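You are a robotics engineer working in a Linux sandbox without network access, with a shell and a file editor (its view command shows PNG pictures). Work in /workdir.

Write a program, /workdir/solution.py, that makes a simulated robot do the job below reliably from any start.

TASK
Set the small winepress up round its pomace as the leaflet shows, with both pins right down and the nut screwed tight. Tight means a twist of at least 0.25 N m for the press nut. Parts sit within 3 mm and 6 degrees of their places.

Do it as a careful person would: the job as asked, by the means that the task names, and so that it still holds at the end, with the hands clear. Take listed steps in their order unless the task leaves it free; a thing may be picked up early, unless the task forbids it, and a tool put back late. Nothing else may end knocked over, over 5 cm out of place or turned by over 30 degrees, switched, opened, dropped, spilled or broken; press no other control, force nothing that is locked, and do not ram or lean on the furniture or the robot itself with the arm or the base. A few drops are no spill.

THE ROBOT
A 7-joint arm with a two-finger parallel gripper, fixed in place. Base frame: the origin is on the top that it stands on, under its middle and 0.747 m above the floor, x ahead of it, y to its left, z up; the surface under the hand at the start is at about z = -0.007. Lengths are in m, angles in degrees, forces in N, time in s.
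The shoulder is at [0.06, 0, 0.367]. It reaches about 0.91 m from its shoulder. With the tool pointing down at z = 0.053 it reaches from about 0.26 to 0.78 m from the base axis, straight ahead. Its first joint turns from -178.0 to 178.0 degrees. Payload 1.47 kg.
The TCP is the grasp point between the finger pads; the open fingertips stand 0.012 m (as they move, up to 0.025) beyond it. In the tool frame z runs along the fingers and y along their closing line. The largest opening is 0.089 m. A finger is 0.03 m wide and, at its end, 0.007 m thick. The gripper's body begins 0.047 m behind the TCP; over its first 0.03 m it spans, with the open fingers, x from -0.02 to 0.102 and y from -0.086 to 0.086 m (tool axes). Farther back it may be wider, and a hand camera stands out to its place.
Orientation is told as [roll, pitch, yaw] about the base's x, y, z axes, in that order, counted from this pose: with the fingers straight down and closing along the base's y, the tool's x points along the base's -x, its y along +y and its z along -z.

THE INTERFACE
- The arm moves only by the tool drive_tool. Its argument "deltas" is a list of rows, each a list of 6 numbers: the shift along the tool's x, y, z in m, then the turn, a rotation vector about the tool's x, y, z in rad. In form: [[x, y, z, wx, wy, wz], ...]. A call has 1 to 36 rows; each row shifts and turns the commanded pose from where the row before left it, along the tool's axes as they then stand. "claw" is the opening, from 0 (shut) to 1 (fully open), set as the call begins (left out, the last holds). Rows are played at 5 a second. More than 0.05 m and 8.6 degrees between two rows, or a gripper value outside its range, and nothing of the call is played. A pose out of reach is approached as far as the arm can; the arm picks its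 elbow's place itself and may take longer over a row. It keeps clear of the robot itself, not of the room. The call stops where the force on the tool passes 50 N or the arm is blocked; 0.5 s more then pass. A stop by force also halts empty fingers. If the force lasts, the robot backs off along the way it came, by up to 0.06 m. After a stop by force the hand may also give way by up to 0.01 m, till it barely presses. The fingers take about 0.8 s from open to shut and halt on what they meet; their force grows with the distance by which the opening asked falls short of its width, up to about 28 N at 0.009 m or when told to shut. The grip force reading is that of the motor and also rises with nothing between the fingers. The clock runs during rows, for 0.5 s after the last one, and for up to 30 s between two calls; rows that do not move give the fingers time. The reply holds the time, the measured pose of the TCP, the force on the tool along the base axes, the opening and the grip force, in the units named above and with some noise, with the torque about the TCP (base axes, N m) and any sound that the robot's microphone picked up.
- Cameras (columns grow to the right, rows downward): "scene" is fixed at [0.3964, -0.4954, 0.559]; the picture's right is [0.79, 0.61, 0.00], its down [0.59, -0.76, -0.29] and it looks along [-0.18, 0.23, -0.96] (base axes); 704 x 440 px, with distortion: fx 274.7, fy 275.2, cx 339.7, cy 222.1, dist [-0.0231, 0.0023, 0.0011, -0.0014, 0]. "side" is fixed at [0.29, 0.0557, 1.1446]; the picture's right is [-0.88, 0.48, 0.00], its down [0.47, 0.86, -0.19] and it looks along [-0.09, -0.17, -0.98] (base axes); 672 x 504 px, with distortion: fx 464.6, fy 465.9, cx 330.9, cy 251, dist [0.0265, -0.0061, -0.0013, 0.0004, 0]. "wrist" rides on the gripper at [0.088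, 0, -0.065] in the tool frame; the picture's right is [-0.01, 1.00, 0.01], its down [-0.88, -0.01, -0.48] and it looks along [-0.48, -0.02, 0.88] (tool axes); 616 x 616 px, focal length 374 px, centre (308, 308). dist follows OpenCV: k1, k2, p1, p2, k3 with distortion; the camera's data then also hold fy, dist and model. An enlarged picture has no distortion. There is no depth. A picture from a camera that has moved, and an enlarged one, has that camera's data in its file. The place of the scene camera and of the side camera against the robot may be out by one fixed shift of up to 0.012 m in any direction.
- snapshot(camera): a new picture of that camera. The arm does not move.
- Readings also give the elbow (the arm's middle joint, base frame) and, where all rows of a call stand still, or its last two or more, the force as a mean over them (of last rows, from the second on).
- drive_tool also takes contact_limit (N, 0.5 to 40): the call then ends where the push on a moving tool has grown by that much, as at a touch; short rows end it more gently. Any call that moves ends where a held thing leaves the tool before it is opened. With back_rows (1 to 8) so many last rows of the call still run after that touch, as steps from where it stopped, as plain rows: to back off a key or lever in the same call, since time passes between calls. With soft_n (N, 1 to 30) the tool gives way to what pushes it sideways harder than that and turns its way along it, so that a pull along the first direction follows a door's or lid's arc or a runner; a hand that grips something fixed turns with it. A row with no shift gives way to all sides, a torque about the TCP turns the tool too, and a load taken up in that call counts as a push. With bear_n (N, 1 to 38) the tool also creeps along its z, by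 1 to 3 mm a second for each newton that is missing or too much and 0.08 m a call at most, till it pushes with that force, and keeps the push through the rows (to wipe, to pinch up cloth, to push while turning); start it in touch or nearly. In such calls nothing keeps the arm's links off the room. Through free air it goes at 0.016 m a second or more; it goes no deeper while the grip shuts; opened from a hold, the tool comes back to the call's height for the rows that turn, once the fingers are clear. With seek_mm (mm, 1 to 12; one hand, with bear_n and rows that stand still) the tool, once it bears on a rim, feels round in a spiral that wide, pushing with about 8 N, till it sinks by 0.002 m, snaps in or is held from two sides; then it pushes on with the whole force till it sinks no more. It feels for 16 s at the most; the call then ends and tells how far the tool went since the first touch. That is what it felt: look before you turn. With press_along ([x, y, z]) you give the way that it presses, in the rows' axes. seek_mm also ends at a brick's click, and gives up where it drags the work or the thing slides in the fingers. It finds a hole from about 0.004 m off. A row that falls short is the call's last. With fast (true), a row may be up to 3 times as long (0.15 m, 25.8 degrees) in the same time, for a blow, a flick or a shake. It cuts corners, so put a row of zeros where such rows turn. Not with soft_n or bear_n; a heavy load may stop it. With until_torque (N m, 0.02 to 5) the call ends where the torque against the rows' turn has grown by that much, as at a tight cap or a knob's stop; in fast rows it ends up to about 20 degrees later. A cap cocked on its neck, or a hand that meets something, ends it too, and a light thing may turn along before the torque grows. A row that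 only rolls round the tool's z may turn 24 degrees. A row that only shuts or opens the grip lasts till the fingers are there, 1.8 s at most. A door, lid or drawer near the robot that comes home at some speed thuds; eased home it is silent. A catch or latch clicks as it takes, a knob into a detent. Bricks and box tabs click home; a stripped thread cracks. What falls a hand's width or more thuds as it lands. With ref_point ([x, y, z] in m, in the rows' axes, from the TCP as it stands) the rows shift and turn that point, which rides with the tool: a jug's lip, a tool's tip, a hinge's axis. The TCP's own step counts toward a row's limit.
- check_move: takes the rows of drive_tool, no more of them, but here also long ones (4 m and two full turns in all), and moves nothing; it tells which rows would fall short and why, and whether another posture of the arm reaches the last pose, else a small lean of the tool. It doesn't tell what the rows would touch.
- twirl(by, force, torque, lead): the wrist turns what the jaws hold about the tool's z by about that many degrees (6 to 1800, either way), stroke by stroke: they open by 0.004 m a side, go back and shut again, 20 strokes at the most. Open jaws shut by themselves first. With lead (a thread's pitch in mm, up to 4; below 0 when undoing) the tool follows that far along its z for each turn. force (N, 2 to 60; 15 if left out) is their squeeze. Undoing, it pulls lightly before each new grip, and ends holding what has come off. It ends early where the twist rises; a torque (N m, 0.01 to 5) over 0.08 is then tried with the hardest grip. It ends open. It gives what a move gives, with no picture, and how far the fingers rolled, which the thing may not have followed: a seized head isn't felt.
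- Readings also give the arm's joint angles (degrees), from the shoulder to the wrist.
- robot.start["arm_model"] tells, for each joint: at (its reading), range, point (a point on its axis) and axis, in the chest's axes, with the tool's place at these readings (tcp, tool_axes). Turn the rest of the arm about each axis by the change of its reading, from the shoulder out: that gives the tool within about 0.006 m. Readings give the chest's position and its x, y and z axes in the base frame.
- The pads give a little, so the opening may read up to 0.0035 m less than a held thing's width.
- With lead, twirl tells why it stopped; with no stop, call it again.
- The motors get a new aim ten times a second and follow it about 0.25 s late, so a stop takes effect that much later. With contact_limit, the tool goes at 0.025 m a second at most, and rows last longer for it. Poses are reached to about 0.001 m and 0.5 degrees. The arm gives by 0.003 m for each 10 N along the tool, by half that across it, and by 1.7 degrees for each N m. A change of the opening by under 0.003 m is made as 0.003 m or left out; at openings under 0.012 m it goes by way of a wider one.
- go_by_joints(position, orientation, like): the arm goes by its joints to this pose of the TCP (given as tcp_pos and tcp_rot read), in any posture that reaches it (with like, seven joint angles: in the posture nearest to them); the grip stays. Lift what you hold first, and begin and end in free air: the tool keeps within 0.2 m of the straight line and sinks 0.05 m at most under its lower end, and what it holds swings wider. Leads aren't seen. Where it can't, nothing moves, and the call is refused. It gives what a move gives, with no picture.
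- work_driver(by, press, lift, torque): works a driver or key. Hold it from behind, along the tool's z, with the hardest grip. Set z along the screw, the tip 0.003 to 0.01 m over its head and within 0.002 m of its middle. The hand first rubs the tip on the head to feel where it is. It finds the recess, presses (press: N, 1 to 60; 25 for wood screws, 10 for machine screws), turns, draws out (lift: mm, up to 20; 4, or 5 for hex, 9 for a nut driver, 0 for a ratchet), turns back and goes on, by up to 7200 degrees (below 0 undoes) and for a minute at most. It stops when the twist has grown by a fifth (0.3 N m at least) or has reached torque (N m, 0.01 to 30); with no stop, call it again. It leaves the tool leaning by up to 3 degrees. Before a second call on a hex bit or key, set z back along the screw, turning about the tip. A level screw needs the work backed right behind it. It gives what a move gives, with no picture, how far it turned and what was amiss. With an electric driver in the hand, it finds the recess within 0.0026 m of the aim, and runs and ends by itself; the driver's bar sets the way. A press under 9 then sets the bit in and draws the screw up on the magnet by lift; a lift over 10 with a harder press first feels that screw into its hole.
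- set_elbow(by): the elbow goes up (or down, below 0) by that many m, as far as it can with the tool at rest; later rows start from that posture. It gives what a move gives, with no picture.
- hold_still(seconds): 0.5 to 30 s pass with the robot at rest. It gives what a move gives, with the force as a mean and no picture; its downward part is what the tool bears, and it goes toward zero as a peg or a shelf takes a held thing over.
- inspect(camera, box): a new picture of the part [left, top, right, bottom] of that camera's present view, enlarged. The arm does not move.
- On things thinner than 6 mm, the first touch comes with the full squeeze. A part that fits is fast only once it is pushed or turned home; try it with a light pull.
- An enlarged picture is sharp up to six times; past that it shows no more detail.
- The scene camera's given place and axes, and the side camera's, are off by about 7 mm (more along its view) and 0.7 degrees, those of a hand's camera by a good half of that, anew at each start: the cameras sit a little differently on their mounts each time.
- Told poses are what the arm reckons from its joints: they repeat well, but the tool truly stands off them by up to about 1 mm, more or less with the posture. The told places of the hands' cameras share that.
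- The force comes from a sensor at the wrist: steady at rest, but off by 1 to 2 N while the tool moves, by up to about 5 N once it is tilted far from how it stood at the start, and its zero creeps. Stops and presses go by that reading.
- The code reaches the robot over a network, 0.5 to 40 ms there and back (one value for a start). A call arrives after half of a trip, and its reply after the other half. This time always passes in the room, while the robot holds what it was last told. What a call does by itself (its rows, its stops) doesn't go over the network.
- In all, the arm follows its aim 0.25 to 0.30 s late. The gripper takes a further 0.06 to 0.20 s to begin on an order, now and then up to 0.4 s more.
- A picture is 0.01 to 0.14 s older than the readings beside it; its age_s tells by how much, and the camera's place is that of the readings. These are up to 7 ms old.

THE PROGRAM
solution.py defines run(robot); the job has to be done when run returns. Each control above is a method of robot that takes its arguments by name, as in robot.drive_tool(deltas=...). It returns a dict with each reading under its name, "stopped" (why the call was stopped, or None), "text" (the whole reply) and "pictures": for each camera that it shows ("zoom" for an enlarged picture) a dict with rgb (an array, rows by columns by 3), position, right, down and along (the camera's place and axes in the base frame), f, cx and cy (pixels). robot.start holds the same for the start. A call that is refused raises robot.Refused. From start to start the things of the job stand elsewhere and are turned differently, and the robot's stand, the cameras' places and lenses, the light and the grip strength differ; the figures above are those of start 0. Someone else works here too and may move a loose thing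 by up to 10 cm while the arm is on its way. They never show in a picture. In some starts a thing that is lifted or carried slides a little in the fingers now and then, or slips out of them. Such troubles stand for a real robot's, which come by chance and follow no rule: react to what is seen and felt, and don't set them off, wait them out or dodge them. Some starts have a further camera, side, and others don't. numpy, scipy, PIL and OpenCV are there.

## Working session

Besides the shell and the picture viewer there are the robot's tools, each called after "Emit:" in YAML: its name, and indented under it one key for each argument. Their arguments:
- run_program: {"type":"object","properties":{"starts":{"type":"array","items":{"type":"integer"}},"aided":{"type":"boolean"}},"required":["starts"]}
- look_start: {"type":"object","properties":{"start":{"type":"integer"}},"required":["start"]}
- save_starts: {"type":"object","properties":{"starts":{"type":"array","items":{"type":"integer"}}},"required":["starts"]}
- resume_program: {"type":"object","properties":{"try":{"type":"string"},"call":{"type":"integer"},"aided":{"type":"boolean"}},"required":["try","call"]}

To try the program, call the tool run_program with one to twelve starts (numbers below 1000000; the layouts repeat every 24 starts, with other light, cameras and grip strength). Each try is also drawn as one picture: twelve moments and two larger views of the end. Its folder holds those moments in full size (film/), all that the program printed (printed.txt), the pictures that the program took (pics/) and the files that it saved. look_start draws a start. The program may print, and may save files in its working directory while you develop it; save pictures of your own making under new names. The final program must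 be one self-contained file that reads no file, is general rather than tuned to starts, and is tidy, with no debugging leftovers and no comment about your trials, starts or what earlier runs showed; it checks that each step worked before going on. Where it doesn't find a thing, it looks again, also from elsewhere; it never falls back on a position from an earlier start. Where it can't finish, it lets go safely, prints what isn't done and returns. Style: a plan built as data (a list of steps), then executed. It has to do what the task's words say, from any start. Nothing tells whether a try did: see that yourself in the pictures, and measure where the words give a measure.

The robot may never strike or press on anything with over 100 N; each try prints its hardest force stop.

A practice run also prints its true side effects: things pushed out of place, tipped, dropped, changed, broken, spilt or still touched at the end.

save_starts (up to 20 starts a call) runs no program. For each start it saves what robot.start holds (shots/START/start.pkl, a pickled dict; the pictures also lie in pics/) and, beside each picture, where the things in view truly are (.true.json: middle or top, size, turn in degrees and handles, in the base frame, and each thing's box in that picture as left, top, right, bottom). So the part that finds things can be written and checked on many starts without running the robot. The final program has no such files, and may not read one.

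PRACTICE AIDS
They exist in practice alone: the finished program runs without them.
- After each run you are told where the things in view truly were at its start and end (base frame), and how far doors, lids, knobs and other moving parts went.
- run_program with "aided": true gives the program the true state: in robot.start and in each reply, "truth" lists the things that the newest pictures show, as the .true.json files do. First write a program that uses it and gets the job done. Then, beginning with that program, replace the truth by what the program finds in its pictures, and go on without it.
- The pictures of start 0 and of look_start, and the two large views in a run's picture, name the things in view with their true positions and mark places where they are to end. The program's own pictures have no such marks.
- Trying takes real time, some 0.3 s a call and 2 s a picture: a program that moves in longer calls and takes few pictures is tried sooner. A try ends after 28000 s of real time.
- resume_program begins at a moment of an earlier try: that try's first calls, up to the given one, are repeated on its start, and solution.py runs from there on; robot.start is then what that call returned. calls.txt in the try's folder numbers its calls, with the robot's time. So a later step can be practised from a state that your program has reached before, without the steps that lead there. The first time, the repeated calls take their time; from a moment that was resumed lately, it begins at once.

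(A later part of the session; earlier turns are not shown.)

```bash
cd /workdir && cat src/a_geom.py src/b_models.py
```

```text
"""Sets the small winepress up round its pomace: cage halves, pins, boards, blocks, plate and nut.

Every part has a model made of convex solids. The hand camera finds a part by laying the model's
edges over its pictures; the same models keep the hand clear of things. Poses are 4 x 4 matrices
in the robot's base frame, lengths are in metres (shapes in millimetres), angles in degrees.
"""
import itertools
from collections import Counter
from contextlib import suppress
from dataclasses import dataclass, field
from functools import cached_property, lru_cache

import cv2
import numpy as np
from scipy.ndimage import binary_dilation, distance_transform_edt
from scipy.sparse import csr_matrix
from scipy.sparse.csgraph import dijkstra
from scipy.spatial import ConvexHull, cKDTree
from scipy.spatial.transform import Rotation

MM = 0.001


class Trouble(Exception):
    """A step did not go as it should."""


class Stuck(Trouble):
    """A held part was stopped on its way."""


# ---------------------------------------------------------------- poses

def shift(x=0.0, y=0.0, z=0.0):
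    pose = np.eye(4)
    pose[:3, 3] = x, y, z
    return pose


def turn(axis, degrees):
    i, j = {"x": (1, 2), "y": (2, 0), "z": (0, 1)}[axis]
    pose = np.eye(4)
    pose[i, i] = pose[j, j] = np.cos(np.radians(degrees))
    pose[j, i] = np.sin(np.radians(degrees))
    pose[i, j] = -pose[j, i]
    return pose


def from_twist(twist):
    """The pose that has this shift and rotation vector."""
    pose = shift(*twist[:3])
    pose[:3, :3] = Rotation.from_rotvec(twist[3:]).as_matrix()
    return pose


def to_twist(pose):
    return np.r_[pose[:3, 3], Rotation.from_matrix(pose[:3, :3]).as_rotvec()]


def inverse(pose):
    back = np.eye(4)
    back[:3, :3] = pose[:3, :3].T
    back[:3, 3] = -pose[:3, 3] @ pose[:3, :3]
    return back


def apply(pose, points):
    return np.asarray(points) @ pose[:3, :3].T + pose[:3, 3]


def norm(vectors):
    return np.linalg.norm(vectors, axis=-1)


def unit(vectors):
    return vectors / np.maximum(norm(vectors), 1e-12)[..., None]


def wrap(degrees):
    return (degrees + 180.0) % 360.0 - 180.0


def bearing(vector):
    return np.degrees(np.arctan2(vector[1], vector[0]))


def yaw_of(pose):
    return bearing(pose[:, 0])


def tilt_of(pose):
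    return np.degrees(np.arccos(np.clip(pose[2, 2], -1, 1)))


def apart(a, b):
    """The distance and the angle between two poses."""
    twist = to_twist(inverse(a) @ b)
    return norm(twist[:3]), np.degrees(norm(twist[3:]))


def thinned(points, cell):
    """Indices of about one point in each cell."""
    return np.unique(np.round(points / cell).astype(int), axis=0, return_index=True)[1]


# ---------------------------------------------------------------- shapes

def box(xs, ys, zs):
    return np.array(list(itertools.product(xs, ys, zs)), float)


def arc(radius, z, x=0.0, y=0.0, start=0.0, end=360.0, sides=24):
    angles = np.radians(np.linspace(start, end, sides + 1))
    return np.c_[x + radius * np.cos(angles), y + radius * np.sin(angles), np.full(sides + 1, z)]


def lathe(profile, x=0.0, y=0.0, sides=20):
    return np.vstack([arc(radius, z, x, y, sides=sides)[:-1] for radius, z in profile])


def ball(radius, x, z):
    angles = np.radians(np.arange(-78.75, 90, 22.5))
    return lathe(zip(radius * np.cos(angles), z + radius * np.sin(angles)), x, sides=14)


class Shape:
    """Convex solids (paint, corners), sampled along their edges and faces.

    lines are further edges that lie in level faces; fillers are solids without edges to go by.
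    """

    def __init__(self, solids, lines=(), fillers=(), step=2.5):
        self.hulls, edges, skin = [], [], []
        for index, (paint, corners) in enumerate([*solids, *fillers]):
            hull = ConvexHull(corners * MM)
            self.hulls.append(planes_of(hull))
            edges += [(index, *edge) for edge in self._edges(hull) if index < len(solids)]
            skin += [(paint, *spot) for spot in self._skin(hull, 1.5 * step * MM)]
        up = np.array([0.0, 0.0, 1.0])
        edges += [(-1, a * MM, b * MM, up, up) for line in lines for a, b in zip(line, line[1:])]
        samples = []
        for owner, a, b, left, right in edges:
            count = max(1, round(norm(b - a) / (step * MM)))
            samples += [np.r_[a + (b - a) * (k + 0.5) / count, unit(b - a), left, right, norm(b - a) / count, owner]
                        for k in range(count)]
        samples = np.array(samples)
        samples = samples[self.distance(samples[:, :3]) > -0.2 * MM]
        self.points, self.tangents, self.left, self.right = np.split(samples[:, :12], 4, axis=1)
        self.lengths = samples[:, 12]
        self.sharp = (samples[:, 13] < 0) | ((self.left * self.right).sum(1) < 0.75)
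        paints, spots, normals = map(np.array, zip(*skin))
        keep = thinned(spots, 1.5 * step * MM)
        keep = keep[self.distance(spots[keep]) > -0.2 * MM]
        self.paints, self.spots, self.normals = paints[keep], spots[keep], normals[keep]
        rims = self.points[self.sharp]
        self.cloud = np.vstack([self.spots, rims[thinned(rims, step * MM)]])
        self.coarse = self.cloud[thinned(self.cloud, 0.018)]
        self.middle = (self.cloud.min(0) + self.cloud.max(0)) / 2
        self.radius = norm(self.cloud - self.middle).max()

    @staticmethod
    def _edges(hull):
        for face, others in enumerate(hull.neighbors):
            for corner, other in enumerate(others):
                left, right = hull.equations[[face, other], :3]
                if other > face and left @ right < 0.9999:
                    yield (*hull.points[np.delete(hull.simplices[face], corner)], left, right)

    @staticmethod
    def _skin(hull, step):
        for corners, plane in zip(hull.points[hull.simplices], hull.equations):
            count = int(np.ceil(norm(np.cross(*(corners[1:] - corners[0]))) / step ** 2))
            weights = (0.3 + np.outer(np.arange(count), [0.7549, 0.5698])) % 1
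            weights = np.where(weights.sum(1, keepdims=True) > 1, 1 - weights, weights)
            for spot in corners[0] + weights @ (corners[1:] - corners[0]):
                yield spot, plane[:3]

    def distance(self, points):
        return hull_distance(self.hulls, points)

    def laid(self, tilt):
        """The pose in which the shape, so tilted, stands on the level z = 0 with its middle over the origin."""
        return shift(*-apply(tilt, self.middle)[:2], -apply(tilt, self.cloud)[:, 2].min()) @ tilt

    def outline(self, eye):
        """Which edge samples face this eye, and which of them lie on a solid's silhouette."""
        sight = eye - self.points
        left, right = (sight * self.left).sum(1) > 0, (sight * self.right).sum(1) > 0
        return (left != right) | (left & right & self.sharp), left != right


def planes_of(hull):
    return np.unique(hull.equations.round(6), axis=0)


def hull_distance(hulls, points):
    """How far the points lie outside the nearest convex hull, at least."""
    return np.min([(planes[:, :3] @ points.T + planes[:, 3:]).max(0) for planes in hulls], axis=0)


def hidden(hulls, points, eye, margin=-0.3 * MM):
    """Which points lie behind one of the convex hulls, grown by the margin."""
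    behind = np.zeros(len(points), bool)
    for planes in hulls:
        here = planes[:, :3] @ points.T + planes[:, 3:] - margin
        there = (planes[:, :3] @ eye + planes[:, 3] - margin)[:, None]
        crossing = np.abs(here) / (np.abs(here) + np.abs(there) + 1e-12)
        enter = np.where(here > 0, np.where(there > 0, 2.0, crossing), 0.0).max(0)
        leave = np.where((here <= 0) & (there > 0), crossing, 1.0).min(0)
        behind |= enter < leave
    return behind


# ---------------------------------------------------------------- the hand

DOWN = turn("x", 180)
WIDEST = 89.0
FINGER_HULLS = 10
CAMERA = np.array([0.088, 0.0, -0.065])


def fingertip(opening):
    """How far the fingertips stand beyond the TCP (mm) at this opening (mm): they swing on 55 mm links."""
    return np.sqrt(55.0 ** 2 - (opening / 2 - 9.0) ** 2) - 30.0


@lru_cache(maxsize=None)
def hand_solids(opening):
    """Corners of the fingers, the palm, the wrist and the camera in the tool's axes (mm)."""
    half, tip = opening / 2, fingertip(opening)
    swing = np.degrees(np.arcsin(35.5 / 55) - np.arcsin((half - 9) / 55))
    joint = box([-15, 15], [half + 6, half + 18], [tip - 52, tip - 41])
    knuckle = [[x, y, z] for x in (-7, 7) for y, z in ((0, -6), (50, 13), (53, 22), (42, 45), (31, 38))]
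    finger = [box([-16, 16], [half, half + 7], [tip - 40, tip]),
              box([-9, 9], [half + 7, half + 14], [tip - 42, tip - 8.5]),
              np.vstack([joint, joint + [0, 15, -15]]),
              np.vstack([joint, box([-15, 15], [14, 26], [-76])]),
              apply(turn("x", swing), knuckle) + [0, 35, -91]]
    palm = np.vstack([box([-23, 23], [-52, 52], [-47]), box([-38, 38], [-50, 50], [-130, -150])])
    camera = box([70, 116], [-20, 20], [-104, -60])
    bracket = np.vstack([box([30], [-8, 8], [-135, -115]), box([85], [-12, 12], [-100, -80])])
    return (finger + [corners * [1, -1, 1] for corners in finger]
            + [palm, camera, bracket, box([-59, -30], [-18, 18], [-123, -81]), box([-42, 42], [-42, 42], [-250, -150])])


@lru_cache(maxsize=None)
def hand_corners(opening):
    return np.vstack(hand_solids(opening)) * MM


@lru_cache(maxsize=None)
def hand_hulls(opening):
    return [planes_of(ConvexHull(corners * MM)) for corners in hand_solids(opening)]


@lru_cache(maxsize=None)
def hand_cloud(opening):
    return Shape([("grey", corners) for corners in hand_solids(opening)], step=16.0).coarse


def stand_shape():
    """The robot's own plate, foot and camera pole."""
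    solids = [box([-138, 140], [-131, 218], [72, 100]), lathe([(116, 0), (116, 72)]),
              lathe([(68, 100), (68, 430)], 60), lathe([(25, 100), (25, 600)], -100, 170)]
    return Shape([("grey", corners) for corners in solids], step=8.0)


# ---------------------------------------------------------------- the parts

TRAY_FLOOR, POMACE_TOP, SPINDLE_TOP, SOCKET_X = 45.0, 119.5, 218.0, 85.0
HALF_HEIGHT, TOP_LUG = 110.0, 99.5
PIN_SHAFT, PIN_LENGTH = 96.4, 119.0
BOARD_HEIGHT, BLOCK_HEIGHT, BLOCK_X, PLATE_HEIGHT = 15.5, 34.0, 28.0, 28.0


def base_marks():
    """The sockets and the spout, which tell how the base is turned."""
    sockets = (SOCKET_X, -SOCKET_X)
    solids = [("red", lathe([(8.9, TRAY_FLOOR - 1), (8.9, 60.8)], x)) for x in sockets]
    solids += [("red", box([9 * side, 12 * side], [111, 137.6], [40, 52.8])) for side in (1, -1)]
    return solids, [arc(3.5, 60.8, x, sides=12) for x in sockets]


def base_shape():
    solids, lines = base_marks()
    solids += [("steel", lathe([(7, POMACE_TOP), (7, 212.5), (4.1, SPINDLE_TOP)]))]
    lines += [arc(radius, 58.7, start=95, end=445, sides=72) for radius in (113, 107.8)]
    lines += [arc(54.8, POMACE_TOP, sides=36)]
    fillers = [("red", lathe([(113, 40), (113, TRAY_FLOOR)], sides=36)),
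               ("wood", lathe([(57, TRAY_FLOOR), (57, 105), (54.6, POMACE_TOP)], sides=24))]
    fillers += [("red", np.vstack([arc(radius, z, start=a, end=a + 15, sides=1) for radius in (108.8, 113)
                                   for z in (TRAY_FLOOR, 58.6)])) for a in np.arange(97.5, 440, 15)]
    return Shape(solids, lines, fillers, step=3.0)


def half_shape():
    stave = np.vstack([box([62], [-9.4, 9.4], [0, HALF_HEIGHT]), box([70.2], [-10.5, 10.5], [0, HALF_HEIGHT])])
    lugs = [(1, 24.8), (1, 90.0), (-1, 34.4), (-1, TOP_LUG)]
    hoops = [(18.0, 34.4), (83.5, TOP_LUG)]
    solids = [("wood", apply(turn("z", angle), stave)) for angle in range(10, 180, 20)]
    solids += [("red", lathe([(8.7, z - 6.5), (8.7, z)], side * SOCKET_X)) for side, z in lugs]
    lines = [arc(3.7, z, side * SOCKET_X, sides=12) for side, z in lugs]
    lines += [line for low, high in hoops
              for line in (arc(73, low, end=180, sides=27), arc(71.4, high, end=180, sides=9))]
    fillers = [("red", np.vstack([arc(73, z, start=angle, end=angle + 20, sides=3) for z in hoop]
                                 + [arc(71, z, start=angle, end=angle + 20, sides=1) for z in hoop]))
               for hoop in hoops for angle in range(0, 180, 20)]
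    fillers += [("red", np.vstack([box([side * x], [y], [z - 6.5, z]) for x, y in ((72, 3), (79, 3), (83, 8), (67, 27))]))
                for side, z in lugs]
    return Shape(solids, lines, fillers, step=3.0)


def board_shape():
    outline = [np.vstack([arc(57.9, z, start=1, end=179, sides=18)]) for z in (0, BOARD_HEIGHT)]
    knob = lathe([(7.5, BOARD_HEIGHT), (7.5, 42.1), (5.6, 45)], y=38)
    return Shape([("wood", np.vstack(outline)), ("knob", knob)], [arc(9, BOARD_HEIGHT, start=10, end=170, sides=8)])


def nut_shape():
    bar = apply(turn("y", 90), lathe([(5.7, -54), (5.7, 54)], -21, sides=14))
    solids = [lathe([(16, 0), (16, 28)], sides=24), bar, ball(9.6, 54, 21), ball(9.6, -54, 21)]
    return Shape([("red", corners) for corners in solids], [arc(7.3, 28)])


def pin_shape():
    return Shape([("steel", lathe([(1, 0), (2.9, 4.5), (2.9, PIN_SHAFT)], sides=14)),
                  ("brass", lathe([(6.2, PIN_SHAFT), (7.9, 98.3), (7.9, 116.2), (6.15, PIN_LENGTH)]))])


def plate_shape():
    return Shape([("grey", lathe([(48, 0), (48, 6)], sides=48)),
                  ("grey", lathe([(15.5, 6), (15.5, PLATE_HEIGHT)], sides=24))], [arc(7.9, PLATE_HEIGHT)])


def leaflet_shape():
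    """The slanting sheet and the room that its struts take."""
    sheet = apply(turn("x", 60.5), box([-210.5, 210.5], [0, 302.5], [0, 3]))
    struts = np.vstack([box([-150, 150], [10, 190], [0]), box([-150, 150], [125], [210])])
    return Shape([("paper", sheet)], [], [("air", struts)], step=6.0)


def wooden_box(x, y, z, rounding=0.3):
    """A box whose rounded edges make it look a little smaller."""
    x, y = x / 2 - rounding, y / 2 - rounding
    return Shape([("wood", box([-x, x], [-y, y], [rounding, z - rounding]))])


# ---------------------------------------------------------------- how the parts are held

@dataclass(eq=False)
class Grip:
    """A way to hold a part: the tool's pose in the part's axes, the pinched point in the tool's, the width (mm)."""
    tool: np.ndarray
    anchor: np.ndarray
    width: int
    cost: float
    lifts: bool = True

    @property
    def opening(self):
        return min(self.width + 10, int(WIDEST))

    def shows(self, point, hulls):
        """Whether the hand camera sees this point of the part well past these of its solids."""
        return not hidden(hulls, np.array([point]), apply(self.tool, CAMERA), 2 * MM)[0]


def pinches(point, width, headings, leans, depth, aside=0.0, cost=0.0, axes=np.eye(4), lifts=True):
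    """Grips on a point of a part, which lies depth from the fingertips and aside of their middle (mm).

    A heading is the side that the camera is on; a lean below zero brings the camera over the part.
    Both are counted from a hand that comes down the z of the given axes.
    """
    anchor = shift(aside * MM, 0, (fingertip(width) - depth) * MM)
    return [Grip(shift(*np.array(point) * MM) @ axes @ turn("z", heading) @ turn("y", lean) @ DOWN @ inverse(anchor),
                 anchor, width, cost + min((lean / 25) ** 2, 4), lifts) for heading in headings for lean in leans]


def half_grips():
    """By the top of a stave, or by an end stave between its lugs."""
    grips = []
    for angle in range(30, 151, 20):
        stave, headings, cost = turn("z", angle), (angle - 90, angle + 90), abs(angle - 90) / 15
        for lean in (-35, -26, -18, 18, 26, 35):
            grips += pinches(apply(stave, [65.8, 0, 101]), 12, headings, [lean], 10, lean / 10, cost + lean / 100)
        for lean in (-52, 52):
            grips += pinches(apply(stave, [65.8, 0, 104]), 12, headings, [lean], 10, lean / 6, cost + 2)
    for (angle, heading, z), lean in itertools.product(((10, -80, 54), (170, -100, 64)), (58, 72, 108)):
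        point = apply(turn("z", angle), [66.1, 0, z + (lean - 90) / 4])
        grips += pinches(point, 8, [heading], [lean], 3, cost=5) + pinches(point, 8, [heading + 180], [-lean], 3, cost=5)
    return grips


def pin_grips():
    """By the head, from above or, where the pin lies flat, with a corner of the pads; the shaft serves for pulling."""
    grips = (pinches((0, 0, 108), 16, [0], (0, -8, 8), 9, aside=-5)
             + pinches((0, 0, 112), 16, [0], (-35, -28, -20, 0, 20, 30), 3.5, cost=0.6)
             + pinches((0, 0, 110), 16, [0], (-68, -35, -20, -10), 7, aside=6, cost=0.4)
             + pinches((0, 0, 110), 16, [0], (18, 28, 34, 40), 7, aside=-7, cost=0.2))
    for lean, depth, aside in ((32, 5, 13), (45, 3.7, 12.3), (58, 3, 11), (72, 2.7, 7.5), (87, 5, 0), (105, 2.7, -6)):
        grips += [grip for side in (1, -1) for grip in pinches((0, 0, 107.5), 16, [0], [side * lean], depth, -side * aside, 2)]
    for z, heading in itertools.product((15, 50), (0, 180)):
        grips += pinches((0, 0, z), 6, [heading], [0], 1.2, cost=4, axes=turn("y", 93), lifts=False)
    return grips + [grip for side in (1, -1) for grip in pinches((0, 0, 10), 6, [0], [side * 130], 0.8, side * 15, 5, lifts=False)]


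def board_grips():
    """By the knob, or by the faces where the board has fallen over."""
    headings, leans = range(0, 360, 15), (-55, -40, -30, -20, -10, 0, 10, 20, 30, 40)
    grips = pinches((0, 38, 36), 15, headings, leans, 7) + pinches((0, 38, 40), 15, headings, leans, 2, cost=1.5)
    for angle in (15, 40, 140, 165):
        rim = turn("z", angle - 90)
        grips += pinches(apply(rim, [0, 49, 7.7]), 15, (0, 180), (-25, 0, 25), 5, cost=6, axes=rim @ turn("x", -90))
    return grips


def block_grips():
    """By the ends or by the sides; the steep ones serve to turn the block over."""
    leans = (-35, -25, -15, -8, 0, 8, 15, 25, 35)
    return (pinches((0, 0, 28), 78, [0], leans, 4) + pinches((0, 0, 30), 78, [0], leans, 2, cost=0.7)
            + pinches((0, 0, 23), 24, [90], leans, 9, cost=0.3)
            + pinches((0, 0, 17), 78, [0], (-60, -45, -30, 30, 45, 60), -4, cost=2)
            + pinches((0, 24, 22), 24, [90], (0, 30, 45, 60), 4, cost=2)
            + pinches((0, -24, 22), 24, [90], (0, -30, -45, -60), 4, cost=2)
            + pinches((3, 0, 17), 34, [90], (-35, -15, 0, 25), 2, cost=3, axes=turn("y", 90)))


def plate_grips():
    """By the hub, or across the rim where the plate lies on its hub."""
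    return (pinches((0, 0, 19), 31, [0], (0, -8, 8), 9) + pinches((0, 0, 21), 31, [0], (-35, -25, -15, 15, 25, 35), 5)
            + pinches((0, 0, 23), 31, [0], [-55], 3, cost=2))


def nut_grips():
    """By the hub, or by a ball for pulling."""
    return (pinches((0, 0, 17), 31, [0], [0], 10)
            + pinches((0, 0, 19), 31, (0, -22, 22), (-45, -35, -25, -15, 15, 25, 35), 7)
            + pinches((0, 0, 8), 31, [0], (-145, -130, -115, 115, 130, 145), 4, cost=2)
            + pinches((54, 0, 21), 19, range(-30, 31, 15), (30, 45, 58), 4, 5, cost=4, lifts=False)
            + pinches((54, 0, 21), 19, range(150, 211, 15), (-30, -45, -58), 4, -5, cost=4, lifts=False))


@dataclass(eq=False)
class Kind:
    """A sort of thing. It looks the same after a turn by its symmetry; 0 stands for any turn.

    clarity is the share of its edges that a picture commonly shows.
    tumbles are the tilts in which it may come to rest, other than upright.
    """
    name: str
    shape: Shape
    count: int
    symmetry: int
    clarity: float
    grips: list = field(default_factory=list)
    tumbles: list = field(default_factory=list)
    reversible: bool = False

    @cached_property
    def turns(self):
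        """The turns that leave the thing as it looks."""
        over = shift(z=2 * self.shape.middle[2]) @ turn("y", 180)
        return [turn("z", angle) @ side for side in [np.eye(4), over][:1 + self.reversible]
                for angle in range(0, 360, self.symmetry or 15)]

    @cached_property
    def rests(self):
        return [np.eye(4)] + [turn(axis, angle) for axis, angle in self.tumbles]

    @cached_property
    def slants(self):
        """Tilts all round, some twenty degrees apart."""
        return [turn("y", tilt) @ turn("z", side) for tilt in range(0, 101 if self.reversible else 181, 20)
                for side in np.linspace(0, self.symmetry, 2 + int(self.symmetry * np.sin(np.radians(tilt)) / 24))[:-1]]


BASE = Kind("press base", base_shape(), 1, 360, 0.85)
LEAFLET = Kind("leaflet", leaflet_shape(), 1, 360, 0.8)
HALF = Kind("cage half", half_shape(), 2, 360, 0.75, half_grips(), [("x", -90), ("x", 90), ("x", 180)])
PIN = Kind("pin", pin_shape(), 2, 0, 0.7, pin_grips(), [("y", 87)])
PIN_BLOCK = Kind("pin block", wooden_box(90, 40, 40), 1, 180, 0.9)
BOARD = Kind("board", board_shape(), 2, 360, 0.8, board_grips(), [("x", 137), ("x", 90)])
BLOCK = Kind("block", wooden_box(24, 78, BLOCK_HEIGHT), 2, 180, 0.95, block_grips(), [("y", 90), ("x", 90)], True)
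PLATE = Kind("plate", plate_shape(), 1, 0, 0.8, plate_grips(), [("x", 180)])
NUT = Kind("nut", nut_shape(), 1, 180, 0.8, nut_grips(), [("x", 171), ("x", 90)])
KINDS = [BASE, LEAFLET, HALF, BOARD, PLATE, NUT, PIN_BLOCK, BLOCK, PIN]
```

```bash
cd /workdir && cat src/c_view.py src/d_find.py
```

```text
# ---------------------------------------------------------------- pictures

def warped(image, warp, size):
    return cv2.warpPerspective(image, warp, tuple(size), flags=cv2.INTER_LINEAR | cv2.WARP_INVERSE_MAP)


def blurred(image, width):
    return cv2.GaussianBlur(image, (0, 0), width)


class View:
    """A picture of the hand camera, with the hand as it stood."""

    def __init__(self, picture, mount, tool, opening):
        self.rgb = np.ascontiguousarray(picture["rgb"], np.uint8)
        self.told = shift(*picture["position"])
        self.told[:3, :3] = Rotation.from_matrix(np.c_[picture["right"], picture["down"], picture["along"]]).as_matrix()
        self.pose = self.told @ mount
        self.focal = picture["f"]
        self.centre = np.array([picture["cx"], picture["cy"]]) - 0.5
        self.size = np.array(self.rgb.shape[1::-1])
        self.tool, self.opening = tool, opening
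        self.lab = cv2.cvtColor(blurred(self.rgb.astype(np.float32) / 255, 0.7), cv2.COLOR_RGB2Lab)

    @property
    def eye(self):
        return self.pose[:3, 3]

    def project(self, points):
        local = (points - self.eye) @ self.pose[:3, :3]
        return self.centre + self.focal * local[..., :2] / np.maximum(local[..., 2:], 1e-3)

    def on_level(self, pixels, z):
        """Where the rays through these pixels meet the level z."""
        rays = np.c_[(pixels - self.centre) / self.focal, np.ones(len(pixels))] @ self.pose[:3, :3].T
        return self.eye + rays * (z - self.eye[2]) / rays[:, 2:]

    def covers(self, pixels, border=4):
        return ((pixels > border) & (pixels < self.size - 1 - border)).all(-1)

    def colours(self, pixels):
        grid = np.asarray(pixels, np.float32).reshape(len(pixels), -1, 2)
        found = cv2.remap(self.lab, grid, None, cv2.INTER_LINEAR, borderMode=cv2.BORDER_REPLICATE)
        return found.reshape(*pixels.shape[:-1], 3)

    def warp(self, corner, cell):
        """The map from cells of the level through the corner to pixels."""
        lens = np.array([[self.focal, 0, self.centre[0]], [0, self.focal, self.centre[1]], [0, 0, 1]])
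        return lens @ self.pose[:3, :3].T @ np.c_[[cell, 0, 0], [0, cell, 0], corner - self.eye]

    def plan(self, image, corner, cell, size):
        """The image laid out on the level through the corner: columns run along x, rows along y."""
        return warped(image, self.warp(corner, cell), size)

    def patch(self, solids, pose):
        """The pixels that these convex solids cover."""
        mask = np.zeros(self.lab.shape[:2], np.float32)
        for corners in solids:
            points = apply(pose, corners)
            if ((points - self.eye) @ self.pose[:3, 2]).min() > 0.01:
                cv2.fillConvexPoly(mask, cv2.convexHull(self.project(points).round().astype(np.int32)), 1.0)
        return mask

    @cached_property
    def clear(self):
        """The pixels that the hand leaves free."""
        hand = hand_solids(self.opening)[:FINGER_HULLS] + [box([-26, 26], [-52, 52], [-47, -70])]
        return 1 - cv2.dilate(self.patch([corners * MM for corners in hand], self.tool), np.ones((13, 13)))

    @cached_property
    def strokes(self):
        """For each of eight directions on the level, how well each pixel shows an edge that runs so."""
        dx, dy = (cv2.Sobel(self.lab, -1, *order, scale=1 / 8) for order in ((1, 0), (0, 1)))
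        tensor = ((dx + 1j * dy) ** 2).sum(2)
        slope, strength = np.sqrt(tensor), np.sqrt(np.abs(tensor))
        columns, rows = np.meshgrid(*(np.arange(n) - c for n, c in zip(self.size, self.centre)))
        normal = np.dstack([slope.real, slope.imag, -(slope.real * columns + slope.imag * rows) / self.focal])
        run = np.arctan2(normal @ self.pose[1, :3], normal @ self.pose[0, :3]).astype(np.float32) + np.pi / 2
        strength = self.clear * strength ** 2 / (strength ** 2 + 6)
        return [strength * np.maximum(np.cos(2 * run - k * np.pi / 4), 0) ** 3 for k in range(8)]

    def shows(self, shape, pose, local, others):
        """Which of these points of a shape are in the picture and hidden by nothing."""
        points = apply(pose, local)
        seen = self.covers(self.project(points))
        seen[seen] = ~hidden(shape.hulls, local[seen], apply(inverse(pose), self.eye))
        sight = apply(pose, shape.middle) - self.eye
        screens = [(hand_hulls(self.opening)[:FINGER_HULLS + 1], self.tool)]
        for other, place in others:
            towards = apply(place, other.middle) - self.eye
            share = np.clip(towards @ sight / (sight @ sight), 0, 1)
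            if norm(towards - share * sight) < other.radius + share * shape.radius:
                screens.append((other.hulls, place))
        for hulls, place in screens:
            back = inverse(place)
            seen[seen] = ~hidden(hulls, apply(back, points[seen]), apply(back, self.eye), 0.5 * MM)
        return seen

    def edges(self, shape, pose, others=()):
        """Indices of the shape's edge samples that can be seen."""
        facing = np.flatnonzero(shape.outline(apply(inverse(pose), self.eye))[0])
        return facing[self.shows(shape, pose, shape.points[facing], others)]

    def share(self, shape, pose, others):
        """How much of a shape is in sight."""
        facing = (unit(apply(inverse(pose), self.eye) - shape.spots) * shape.normals).sum(1) > 0.4
        spots = shape.spots[facing][::3]
        spots = spots[~hidden(shape.hulls, spots, apply(inverse(pose), self.eye))]
        return self.shows(shape, pose, spots, others).sum() / max(len(spots), 1)

    def probe(self, shape, pose, index, reach):
        """Edge samples as pixels, with their normals, their weights and the contrast across each.

        The normals of near samples are longer than a pixel, as if these were seen from farther off.
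        """
        points = apply(pose, shape.points[index])
        pixels, scale = self.project(points), np.maximum(0.16 / ((points - self.eye) @ self.pose[:3, 2:3]), 1)
        run = self.project(points + shape.tangents[index] @ pose[:3, :3].T * shape.lengths[index, None]) - pixels
        along = unit(run) * scale
        across = along[:, ::-1] * [1, -1]
        line = pixels[:, None] + np.arange(-reach - 1, reach + 1.25, 0.5)[:, None] * across[:, None]
        before, on, after = (self.colours(line + k * along[:, None]) for k in (-1.5, 0, 1.5))
        profile = (before + on + after) / 3
        contrast = norm(profile[:, 2:] - profile[:, :-2]) - norm(after - before)[:, 1:-1] / 3
        return pixels, across, np.minimum(norm(run / scale) / 4, 1.5), np.maximum(contrast, 0)

    def match(self, shape, pose, index, reach):
        """For edge samples: the pixel of the likeliest edge near each, a gauge across it and its weight."""
        pixels, across, weights, contrast = self.probe(shape, pose, index, reach)
        offsets = np.arange(-reach, reach + 0.25, 0.5)
        low, mid, high = contrast[:, :-2], contrast[:, 1:-1], contrast[:, 2:]
        merit = np.where((mid >= low) & (mid > high) & (mid > 0.8), mid / (mid + 5), 0)
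        pick = np.arange(len(index)), (merit * np.exp(-0.7 * (offsets / reach) ** 2)).argmax(1)
        fine = 0.25 * (high - low)[pick] / np.maximum((2 * mid - low - high)[pick], 1e-6)
        found = offsets[pick[1]] + np.clip(fine, -0.25, 0.25)
        return pixels + found[:, None] * across, across / norm(across)[:, None] ** 2, weights * merit[pick]


def align(shape, place, size, views, others, reaches):
    """The state at which the poses place(state, view) lay the shape's edges on those of the pictures.

    The state is counted in units of its likely error, so what the pictures leave open stays at zero.
    """
    state = np.zeros(size)
    for count, reach in enumerate(reaches):
        if count % 2 == 0:
            seen = [(view, view.edges(shape, place(state, view), others)) for view in views]
        slopes, misses, weights = [], [], []
        for view, index in seen:
            if len(index) < 8:
                continue
            found, across, weight = view.match(shape, place(state, view), index, reach)
            here, *nudged = (view.project(apply(place(state + nudge, view), shape.points[index]))
                             for nudge in [0, *0.01 * np.eye(size)])
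            slopes.append(((np.array(nudged) - here) * across).sum(2).T / 0.01)
            misses.append(((found - here) * across).sum(1))
            weights.append(weight)
        if not slopes:
            break
        slope, miss, weight = np.vstack(slopes), np.concatenate(misses), np.concatenate(weights)
        step = np.zeros(size)
        for width in (1.0, 0.6, 0.4, 0.3, 0.3):
            trust = 0.5 * weight / (1 + ((miss - slope @ step) / (width * reach)) ** 2)
            step = np.linalg.solve((slope.T * trust) @ slope + np.eye(size), (slope.T * trust) @ miss - state)
        state += step
    return state


def twist_scale(freedom):
    return np.r_[np.array(freedom[:3]) * MM, np.radians(freedom[3:])]


def fit(shape, pose, views, freedom, others=(), reaches=(8, 5, 3, 2, 1.5), frame=None):
    """Moves a pose till the shape's edges lie on those of the pictures.

    freedom gives the likely error of the pose (3 x mm, 3 x degrees) in the frame's axes;
    without a frame these are the robot's axes, put at the shape's middle.
    """
    frame = shift(*apply(pose, shape.middle)) if frame is None else frame
    local, scale = inverse(frame) @ pose, twist_scale(freedom)

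    def place(state, view=None):
        return frame @ from_twist(state * scale) @ local

    return place(align(shape, place, 6, views, others, reaches))


def calibrate(shape, pose, views):
    """The pose of an upright shape seen from all round, and how the camera sits off its told place."""
    scale = np.r_[twist_scale((8, 8, 8, 0.03, 0.03, 4)), twist_scale((4, 4, 4, 0.6, 0.6, 0.6))]

    def place(state, view):
        pose_error, mount = map(from_twist, np.split(state * scale, 2))
        return view.pose @ inverse(view.told @ mount) @ pose @ pose_error

    pose_error, mount = map(from_twist, np.split(align(shape, place, 12, views, (), (14, 10, 8, 6, 4, 3, 2, 1.5)) * scale, 2))
    return pose @ pose_error, mount


def support(shape, pose, views, others=()):
    """The share of the shape's visible edges that the pictures show."""
    met = total = 0.0
    for view in views:
        index = view.edges(shape, pose, others)
        if len(index) < 8:
            continue
        slack = np.clip(round(1.2 * MM * view.focal / norm(apply(pose, shape.middle) - view.eye)) / 2, 1, 3)
        _, _, weights, contrast = view.probe(shape, pose, index, slack)
        low, mid, high = contrast[:, :-2], contrast[:, 1:-1], contrast[:, 2:]
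        peak = np.where((mid >= low) & (mid > high), mid, 0).max(1)
        weights = weights * np.where(shape.outline(apply(inverse(pose), view.eye))[1][index], 1.0, 0.5)
        met += weights @ np.clip((peak - 0.7) / 2.3, 0, 1)
        total += weights.sum()
    return met / (total + 2)


PAINTS = {"red": (5, 52, 0.45, 9, 0), "wood": (35, 125, 0.08, 0.9, 0), "brass": (40, 115, 0.36, 9, 0),
          "grey": (-180, 180, 0, 0.3, 0), "paper": (-180, 180, 0, 0.25, 52)}


def paintwork(shape, pose, views, others=()):
    """The share of the shape's visible faces that have the hue, the strength and the lightness of their paint."""
    right = []
    for view in views:
        facing = (unit(apply(inverse(pose), view.eye) - shape.spots) * shape.normals).sum(1) > 0.4
        index = np.flatnonzero(facing & np.isin(shape.paints, list(PAINTS)))[::3]
        index = index[view.shows(shape, pose, shape.spots[index], others)]
        if len(index):
            light, *tint = view.colours(view.project(apply(pose, shape.spots[index]))).T
            first, last, weakest, strongest, darkest = np.array([PAINTS[paint] for paint in shape.paints[index]]).T
            hue, strength = bearing(tint), np.hypot(*tint) / (light + 16)
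            right += list((hue >= first) & (hue <= last) & (strength >= weakest) & (strength <= strongest) & (light >= darkest))
    return np.mean(right or 1)


def likeness(shape, pose, views, others=()):
    """How well the pictures bear a shape out."""
    return support(shape, pose, views, others) * min(1.0, 0.45 + paintwork(shape, pose, views, others))


def on_table(view, others, table):
    """The pixels that show the table top: there the grain agrees with that of another picture."""
    def grain(light, clear):
        light = np.log(light + 16)
        band = (blurred(light, 0.8) - blurred(light, 2.5)) * cv2.erode(clear, np.ones((7, 7)))
        return band / np.sqrt(blurred(band ** 2, 3) + 1e-6)

    own, agreement = grain(view.lab[..., 0], view.clear), 0
    for other in others:
        warp = other.warp([0, 0, table], 1) @ np.linalg.inv(view.warp([0, 0, table], 1))
        theirs = grain(warped(other.lab[..., 0], warp, view.size), warped(other.clear, warp, view.size))
        agreement = np.maximum(agreement, blurred(own * theirs, 9))
    return (agreement > 0.33).astype(np.float32)


# ---------------------------------------------------------------- finding things

class Search:
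    """Matches the level edges of shapes against pictures, over a patch of the table."""

    def __init__(self, views, low, high, table, cell):
        self.views, self.cell = views, cell
        self.corner = np.r_[low, table]
        self.size = np.ceil((np.array(high) - low) / cell).astype(int)
        self.layers = {}

    def layer(self, height):
        """The pictures' edges laid out on one level, by direction."""
        if height not in self.layers:
            corner, total, seen = self.corner + [0, 0, height], 0, 0
            for view in self.views:
                width = 1 + 2 * round(0.75 * self.cell * view.focal / max(view.eye[2] - corner[2], 0.1))
                spread = [cv2.dilate(image, np.ones((width, width))) for image in view.strokes]
                total = total + np.array([view.plan(image, corner, self.cell, self.size) for image in spread])
                seen = seen + view.plan(view.clear, corner, self.cell, self.size)
            self.layers[height] = (total / (seen + 0.15) * 255).astype(np.uint8)
        return self.layers[height]

    def likely(self, shape, rest, symmetry, count):
        """The likeliest poses, with their scores, of a shape that lies over the table in the given way."""
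        points, tangents = apply(rest, shape.points), shape.tangents @ rest[:3, :3].T
        above = apply(inverse(rest), apply(rest, shape.middle) + [0, 0, 10])
        upper = np.maximum(shape.left @ rest[2, :3], shape.right @ rest[2, :3]) > 0.1
        index = np.flatnonzero(shape.outline(above)[0] & upper & (np.abs(tangents[:, 2]) < 0.7))
        index = index[~hidden(shape.hulls, shape.points[index], above)]
        index = index[thinned(points[index], max(2 * self.cell, shape.lengths[index].sum() / 50))]
        layers = [self.layer(round(z / 0.005) * 0.005) for z in points[index, 2]]
        border = int(norm(points[:, :2]).max() / self.cell) + 2
        columns, rows = self.size - 2 * border
        best, yaws = np.zeros((rows, columns), np.uint16), np.zeros((rows, columns))
        turns = max(1, round(np.radians(symmetry) * shape.radius / (2.5 * self.cell)))
        for yaw in np.arange(turns) * symmetry / turns:
            cells = (apply(turn("z", yaw), points[index]) / self.cell).round().astype(int) + border
            runs = ((bearing(tangents[index].T) + yaw) / 22.5).round().astype(int) % 8
            score = np.zeros_like(best)
            for layer, (x, y, _), run in zip(layers, cells, runs):
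                score += layer[run, y:y + rows, x:x + columns]
            yaws[score > best] = yaw
            best = np.maximum(best, score)
        best, poses = blurred(best.astype(np.float32), 0.8), []
        for _ in range(count):
            _, score, _, (x, y) = cv2.minMaxLoc(best)
            cv2.circle(best, (x, y), round(0.4 * shape.radius / self.cell), 0.0, -1)
            place = self.corner + np.array([x + border, y + border, 0]) * self.cell
            poses.append((score / (len(index) + 8), shift(*place) @ turn("z", yaws[y, x]) @ rest))
        return poses

    def best(self, kind, tilts, count, height=0.0):
        """The likeliest poses of a thing at one of these tilts, whose lowest point is at this height."""
        rests = [shift(z=height) @ kind.shape.laid(tilt) for tilt in tilts]
        found = []
        for rest in rests:
            symmetry = kind.symmetry if abs(rest[2, 2]) > 0.99 else 360
            found += self.likely(kind.shape, rest, symmetry, max(2, count // len(rests)))
        return [pose for _, pose in sorted(found, key=lambda find: -find[0])[:count]]


@dataclass(eq=False)
class Thing:
    """A thing in the room. It moves with its holder: the arm, another thing or none."""
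    kind: Kind
    local: np.ndarray
    holder: object = None
    seat: object = None
    nudges: int = 0

    @property
    def shape(self):
        return self.kind.shape

    @property
    def middle(self):
        return apply(self.pose, self.shape.middle)

    @property
    def pose(self):
        return self.local if self.holder is None else self.holder.pose @ self.local

    @pose.setter
    def pose(self, pose):
        self.local = pose if self.holder is None else inverse(self.holder.pose) @ pose

    @property
    def freedom(self):
        """How far the thing may be off where it was last seen or set down."""
        if self.kind is PIN and tilt_of(self.pose) < 10:
            return (0.6, 0.6, 1.0, 0.5, 0.5, 0.1) if self.holder else (3, 3, 0.5, 2, 2, 0.1)
        return (2, 2, 0.7, 0.7, 0.7, 2) if self.holder else STANDING

    def give_to(self, holder):
        pose, self.holder = self.pose, holder
        self.pose = pose


REACH_LOW, REACH_HIGH = np.array([-0.3, -1.0]), np.array([1.0, 1.0])
TALLEST = 0.32
THERE, FOUND, SURE = 0.6, 0.7, 0.92
STANDING, FREE = (4, 4, 0.3, 0.1, 0.1, 3), (4, 4, 4, 6, 6, 6)


class Scene:
    """What is known of the table: its height, the things on it, and the space that may hold others."""

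    def __init__(self):
        self.table = -0.005
        self.things = []
        self.lost = [Thing(kind, shift(0.4)) for kind in KINDS for _ in range(kind.count)]
        self.stand = stand_shape()
        self.unknown = cKDTree(np.empty((0, 3)))

    def all_of(self, kind):
        return [thing for thing in self.things if thing.kind is kind]

    def besides(self, *left_out):
        return [(self.stand, np.eye(4))] + [(thing.shape, thing.pose) for thing in self.things if thing not in left_out]

    def cloud(self, *left_out):
        return np.vstack([apply(pose, shape.cloud) for shape, pose in self.besides(*left_out)])

    def lose(self, thing):
        thing.give_to(None)
        thing.seat = None
        self.things.remove(thing)
        self.lost = sorted([*self.lost, thing], key=lambda thing: KINDS.index(thing.kind))

    def regain(self, thing):
        self.lost.remove(thing)
        self.things = sorted([*self.things, thing], key=lambda thing: KINDS.index(thing.kind))

    def measure(self, thing, views, freedom, frame=None, reaches=(10, 7, 5, 3, 2, 1.5), least=THERE):
        """Brings a thing's pose up to date; False if the pictures do not show it about there."""
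        others, best, most = self.besides(thing), None, least
        frame = shift(*thing.middle) if frame is None else frame
        scale = twist_scale(freedom)
        nudges = 2 * np.diag(scale)[np.array(freedom) > 1]
        for nudge in [np.zeros(6), *nudges, *-nudges]:
            start = frame @ from_twist(nudge)
            pose = fit(thing.shape, start @ inverse(frame) @ thing.pose, views, freedom, others, reaches, start)
            change = norm(to_twist(inverse(frame) @ pose @ inverse(thing.pose) @ frame) / scale)
            merit = likeness(thing.shape, pose, views, others) / thing.kind.clarity - 0.007 * min(change ** 2, 12)
            if merit > most:
                best, most = pose, merit
            if most > SURE and len(views) > 1:
                break
        if best is not None:
            thing.pose = best
        return best is not None

    def pin_holes(self):
        """The poses of a pin in the free holes of the pin block."""
        holes = [block.pose @ shift(x, 0, 0.005) for block in self.all_of(PIN_BLOCK) for x in (-0.025, 0.025)]
        return [hole for hole in holes if all(apart(hole, pin.pose)[0] > 0.01 for pin in self.all_of(PIN))]

    def guesses(self, thing, search, close):
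        """Lists of poses that a lost thing may have, the likelier lists first."""
        kind = thing.kind
        yield [base.pose @ seat for base in self.all_of(BASE) for step in PLAN if step.kind is kind for seat in step.seats]
        if kind is PIN:
            yield self.pin_holes()
        elif kind is LEAFLET:
            yield [pose @ shift(x) for pose in search.best(kind, kind.rests, 12) for x in np.linspace(-0.06, 0.06, 11)]
        else:
            yield search.best(kind, kind.rests[:1], 30)
        if kind.tumbles:
            yield search.best(kind, kind.rests[1:], 30)
        if kind.tumbles and close:
            yield [shift(z=-fall) @ thing.pose for fall in np.arange(0, thing.pose[2, 3] - self.table, 0.008)]
            for height in (0.0, 0.045, 0.125, 0.02, 0.155, 0.07, 0.1, 0.18):
                yield search.best(kind, kind.slants, 16, height)

    def settle(self, kind, pose, views, close):
        """Fits a guess to the pictures, as lying flat on the table or else on a thing; None if it does neither."""
        shape, others = kind.shape, self.besides()
        if close:
            pose = fit(shape, pose, views, FREE, others, (8, 6, 4, 3, 2, 1.5))
            ups = np.array([(rest @ spin)[2, :3] for rest in kind.rests for spin in kind.turns]) @ pose[:3, :3].T
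            up, middle = ups[ups[:, 2].argmax()], apply(pose, shape.middle)
            flat = shift(*middle[:2], self.table) @ shape.laid(from_twist([0, 0, 0, up[1], -up[0], 0]) @ pose)
            if up[2] < 0.998 or norm(apply(flat, shape.middle) - middle) > 2.5 * MM:
                return pose if self.gaps(apply(pose, shape.cloud)).min() < 5 * MM else None
            pose = flat
        return fit(shape, pose, views, STANDING, others, (6, 4, 3, 2))

    def gaps(self, points, *left_out):
        """How far each point lies outside the known things."""
        return np.min([shape.distance(apply(inverse(pose), points)) for shape, pose in self.besides(*left_out)], axis=0)

    def roofed(self, thing):
        """Whether something keeps a thing from being lifted."""
        body = apply(thing.pose, thing.shape.cloud)
        if self.stand.distance(body * [1, 1, 0] + [0, 0, 0.09]).min() < 0.008:
            return True
        for shape, pose in self.besides(thing):
            inside = [(shape.distance(apply(inverse(pose), body + [0, 0, rise])) < -2 * MM).sum()
                      for rise in np.arange(0, 0.06, 0.004)]
            if max(inside) > 3 and not inside[0]:
                return True
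        return False

    def has_room(self, shape, pose):
        """Whether a shape that lies so is over the table and inside of no thing."""
        body = apply(pose, shape.cloud)
        return (self.gaps(body) < 0).mean() < 0.3 and body[:, 2].min() > self.table - 5 * MM

    def find(self, thing, search, close):
        """Looks for a lost thing in pictures from afar, or in close ones, which show it at any slant too."""
        others, best, most = self.besides(), thing.pose, 0.0
        for guesses in self.guesses(thing, search, close):
            for pose in guesses:
                views = [view for view in search.views if view.covers(view.project(apply(pose, thing.shape.coarse))).mean() > 0.4]
                if len(views) <= close or paintwork(thing.shape, pose, views, others) < 0.3:
                    continue
                pose = self.settle(thing.kind, pose, views, close)
                merit = 0 if pose is None else likeness(thing.shape, pose, views, others) / thing.kind.clarity
                if merit > most and self.has_room(thing.shape, pose):
                    best, most = pose, merit
                if most > 1:
                    break
            if most > (SURE if close else FOUND):
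                break
        if most > FOUND or not close:
            thing.pose = best
        if most > FOUND:
            self.regain(thing)

    def carve(self, views):
        """Keeps as unknown the space through which no picture shows the table or a known thing."""
        cell, masks, points = 0.02, [], []
        size = ((REACH_HIGH - REACH_LOW) / cell).astype(int)
        for view in views:
            low, tall = (view.patch([apply(thing.pose, thing.shape.cloud) for thing in things], np.eye(4))
                         for things in (self.things, self.all_of(LEAFLET)))
            known = view.clear * (low - tall)
            mask = np.maximum(on_table(view, [other for other in views if other is not view], self.table), known)
            masks.append(blurred(mask, 10))
        free = False
        for z in self.table + np.arange(cell, TALLEST, cell):
            for view, mask in zip(views, masks):
                free |= view.plan(mask, np.r_[REACH_LOW, z], cell, size) > 0.7
            points += [np.r_[REACH_LOW + index * cell, z] for index in np.argwhere(~free.T)]
        points = np.array(points)
        self.unknown = cKDTree(points[cKDTree(self.stand.cloud[:, :2]).query(points[:, :2])[0] > 0.09])
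```

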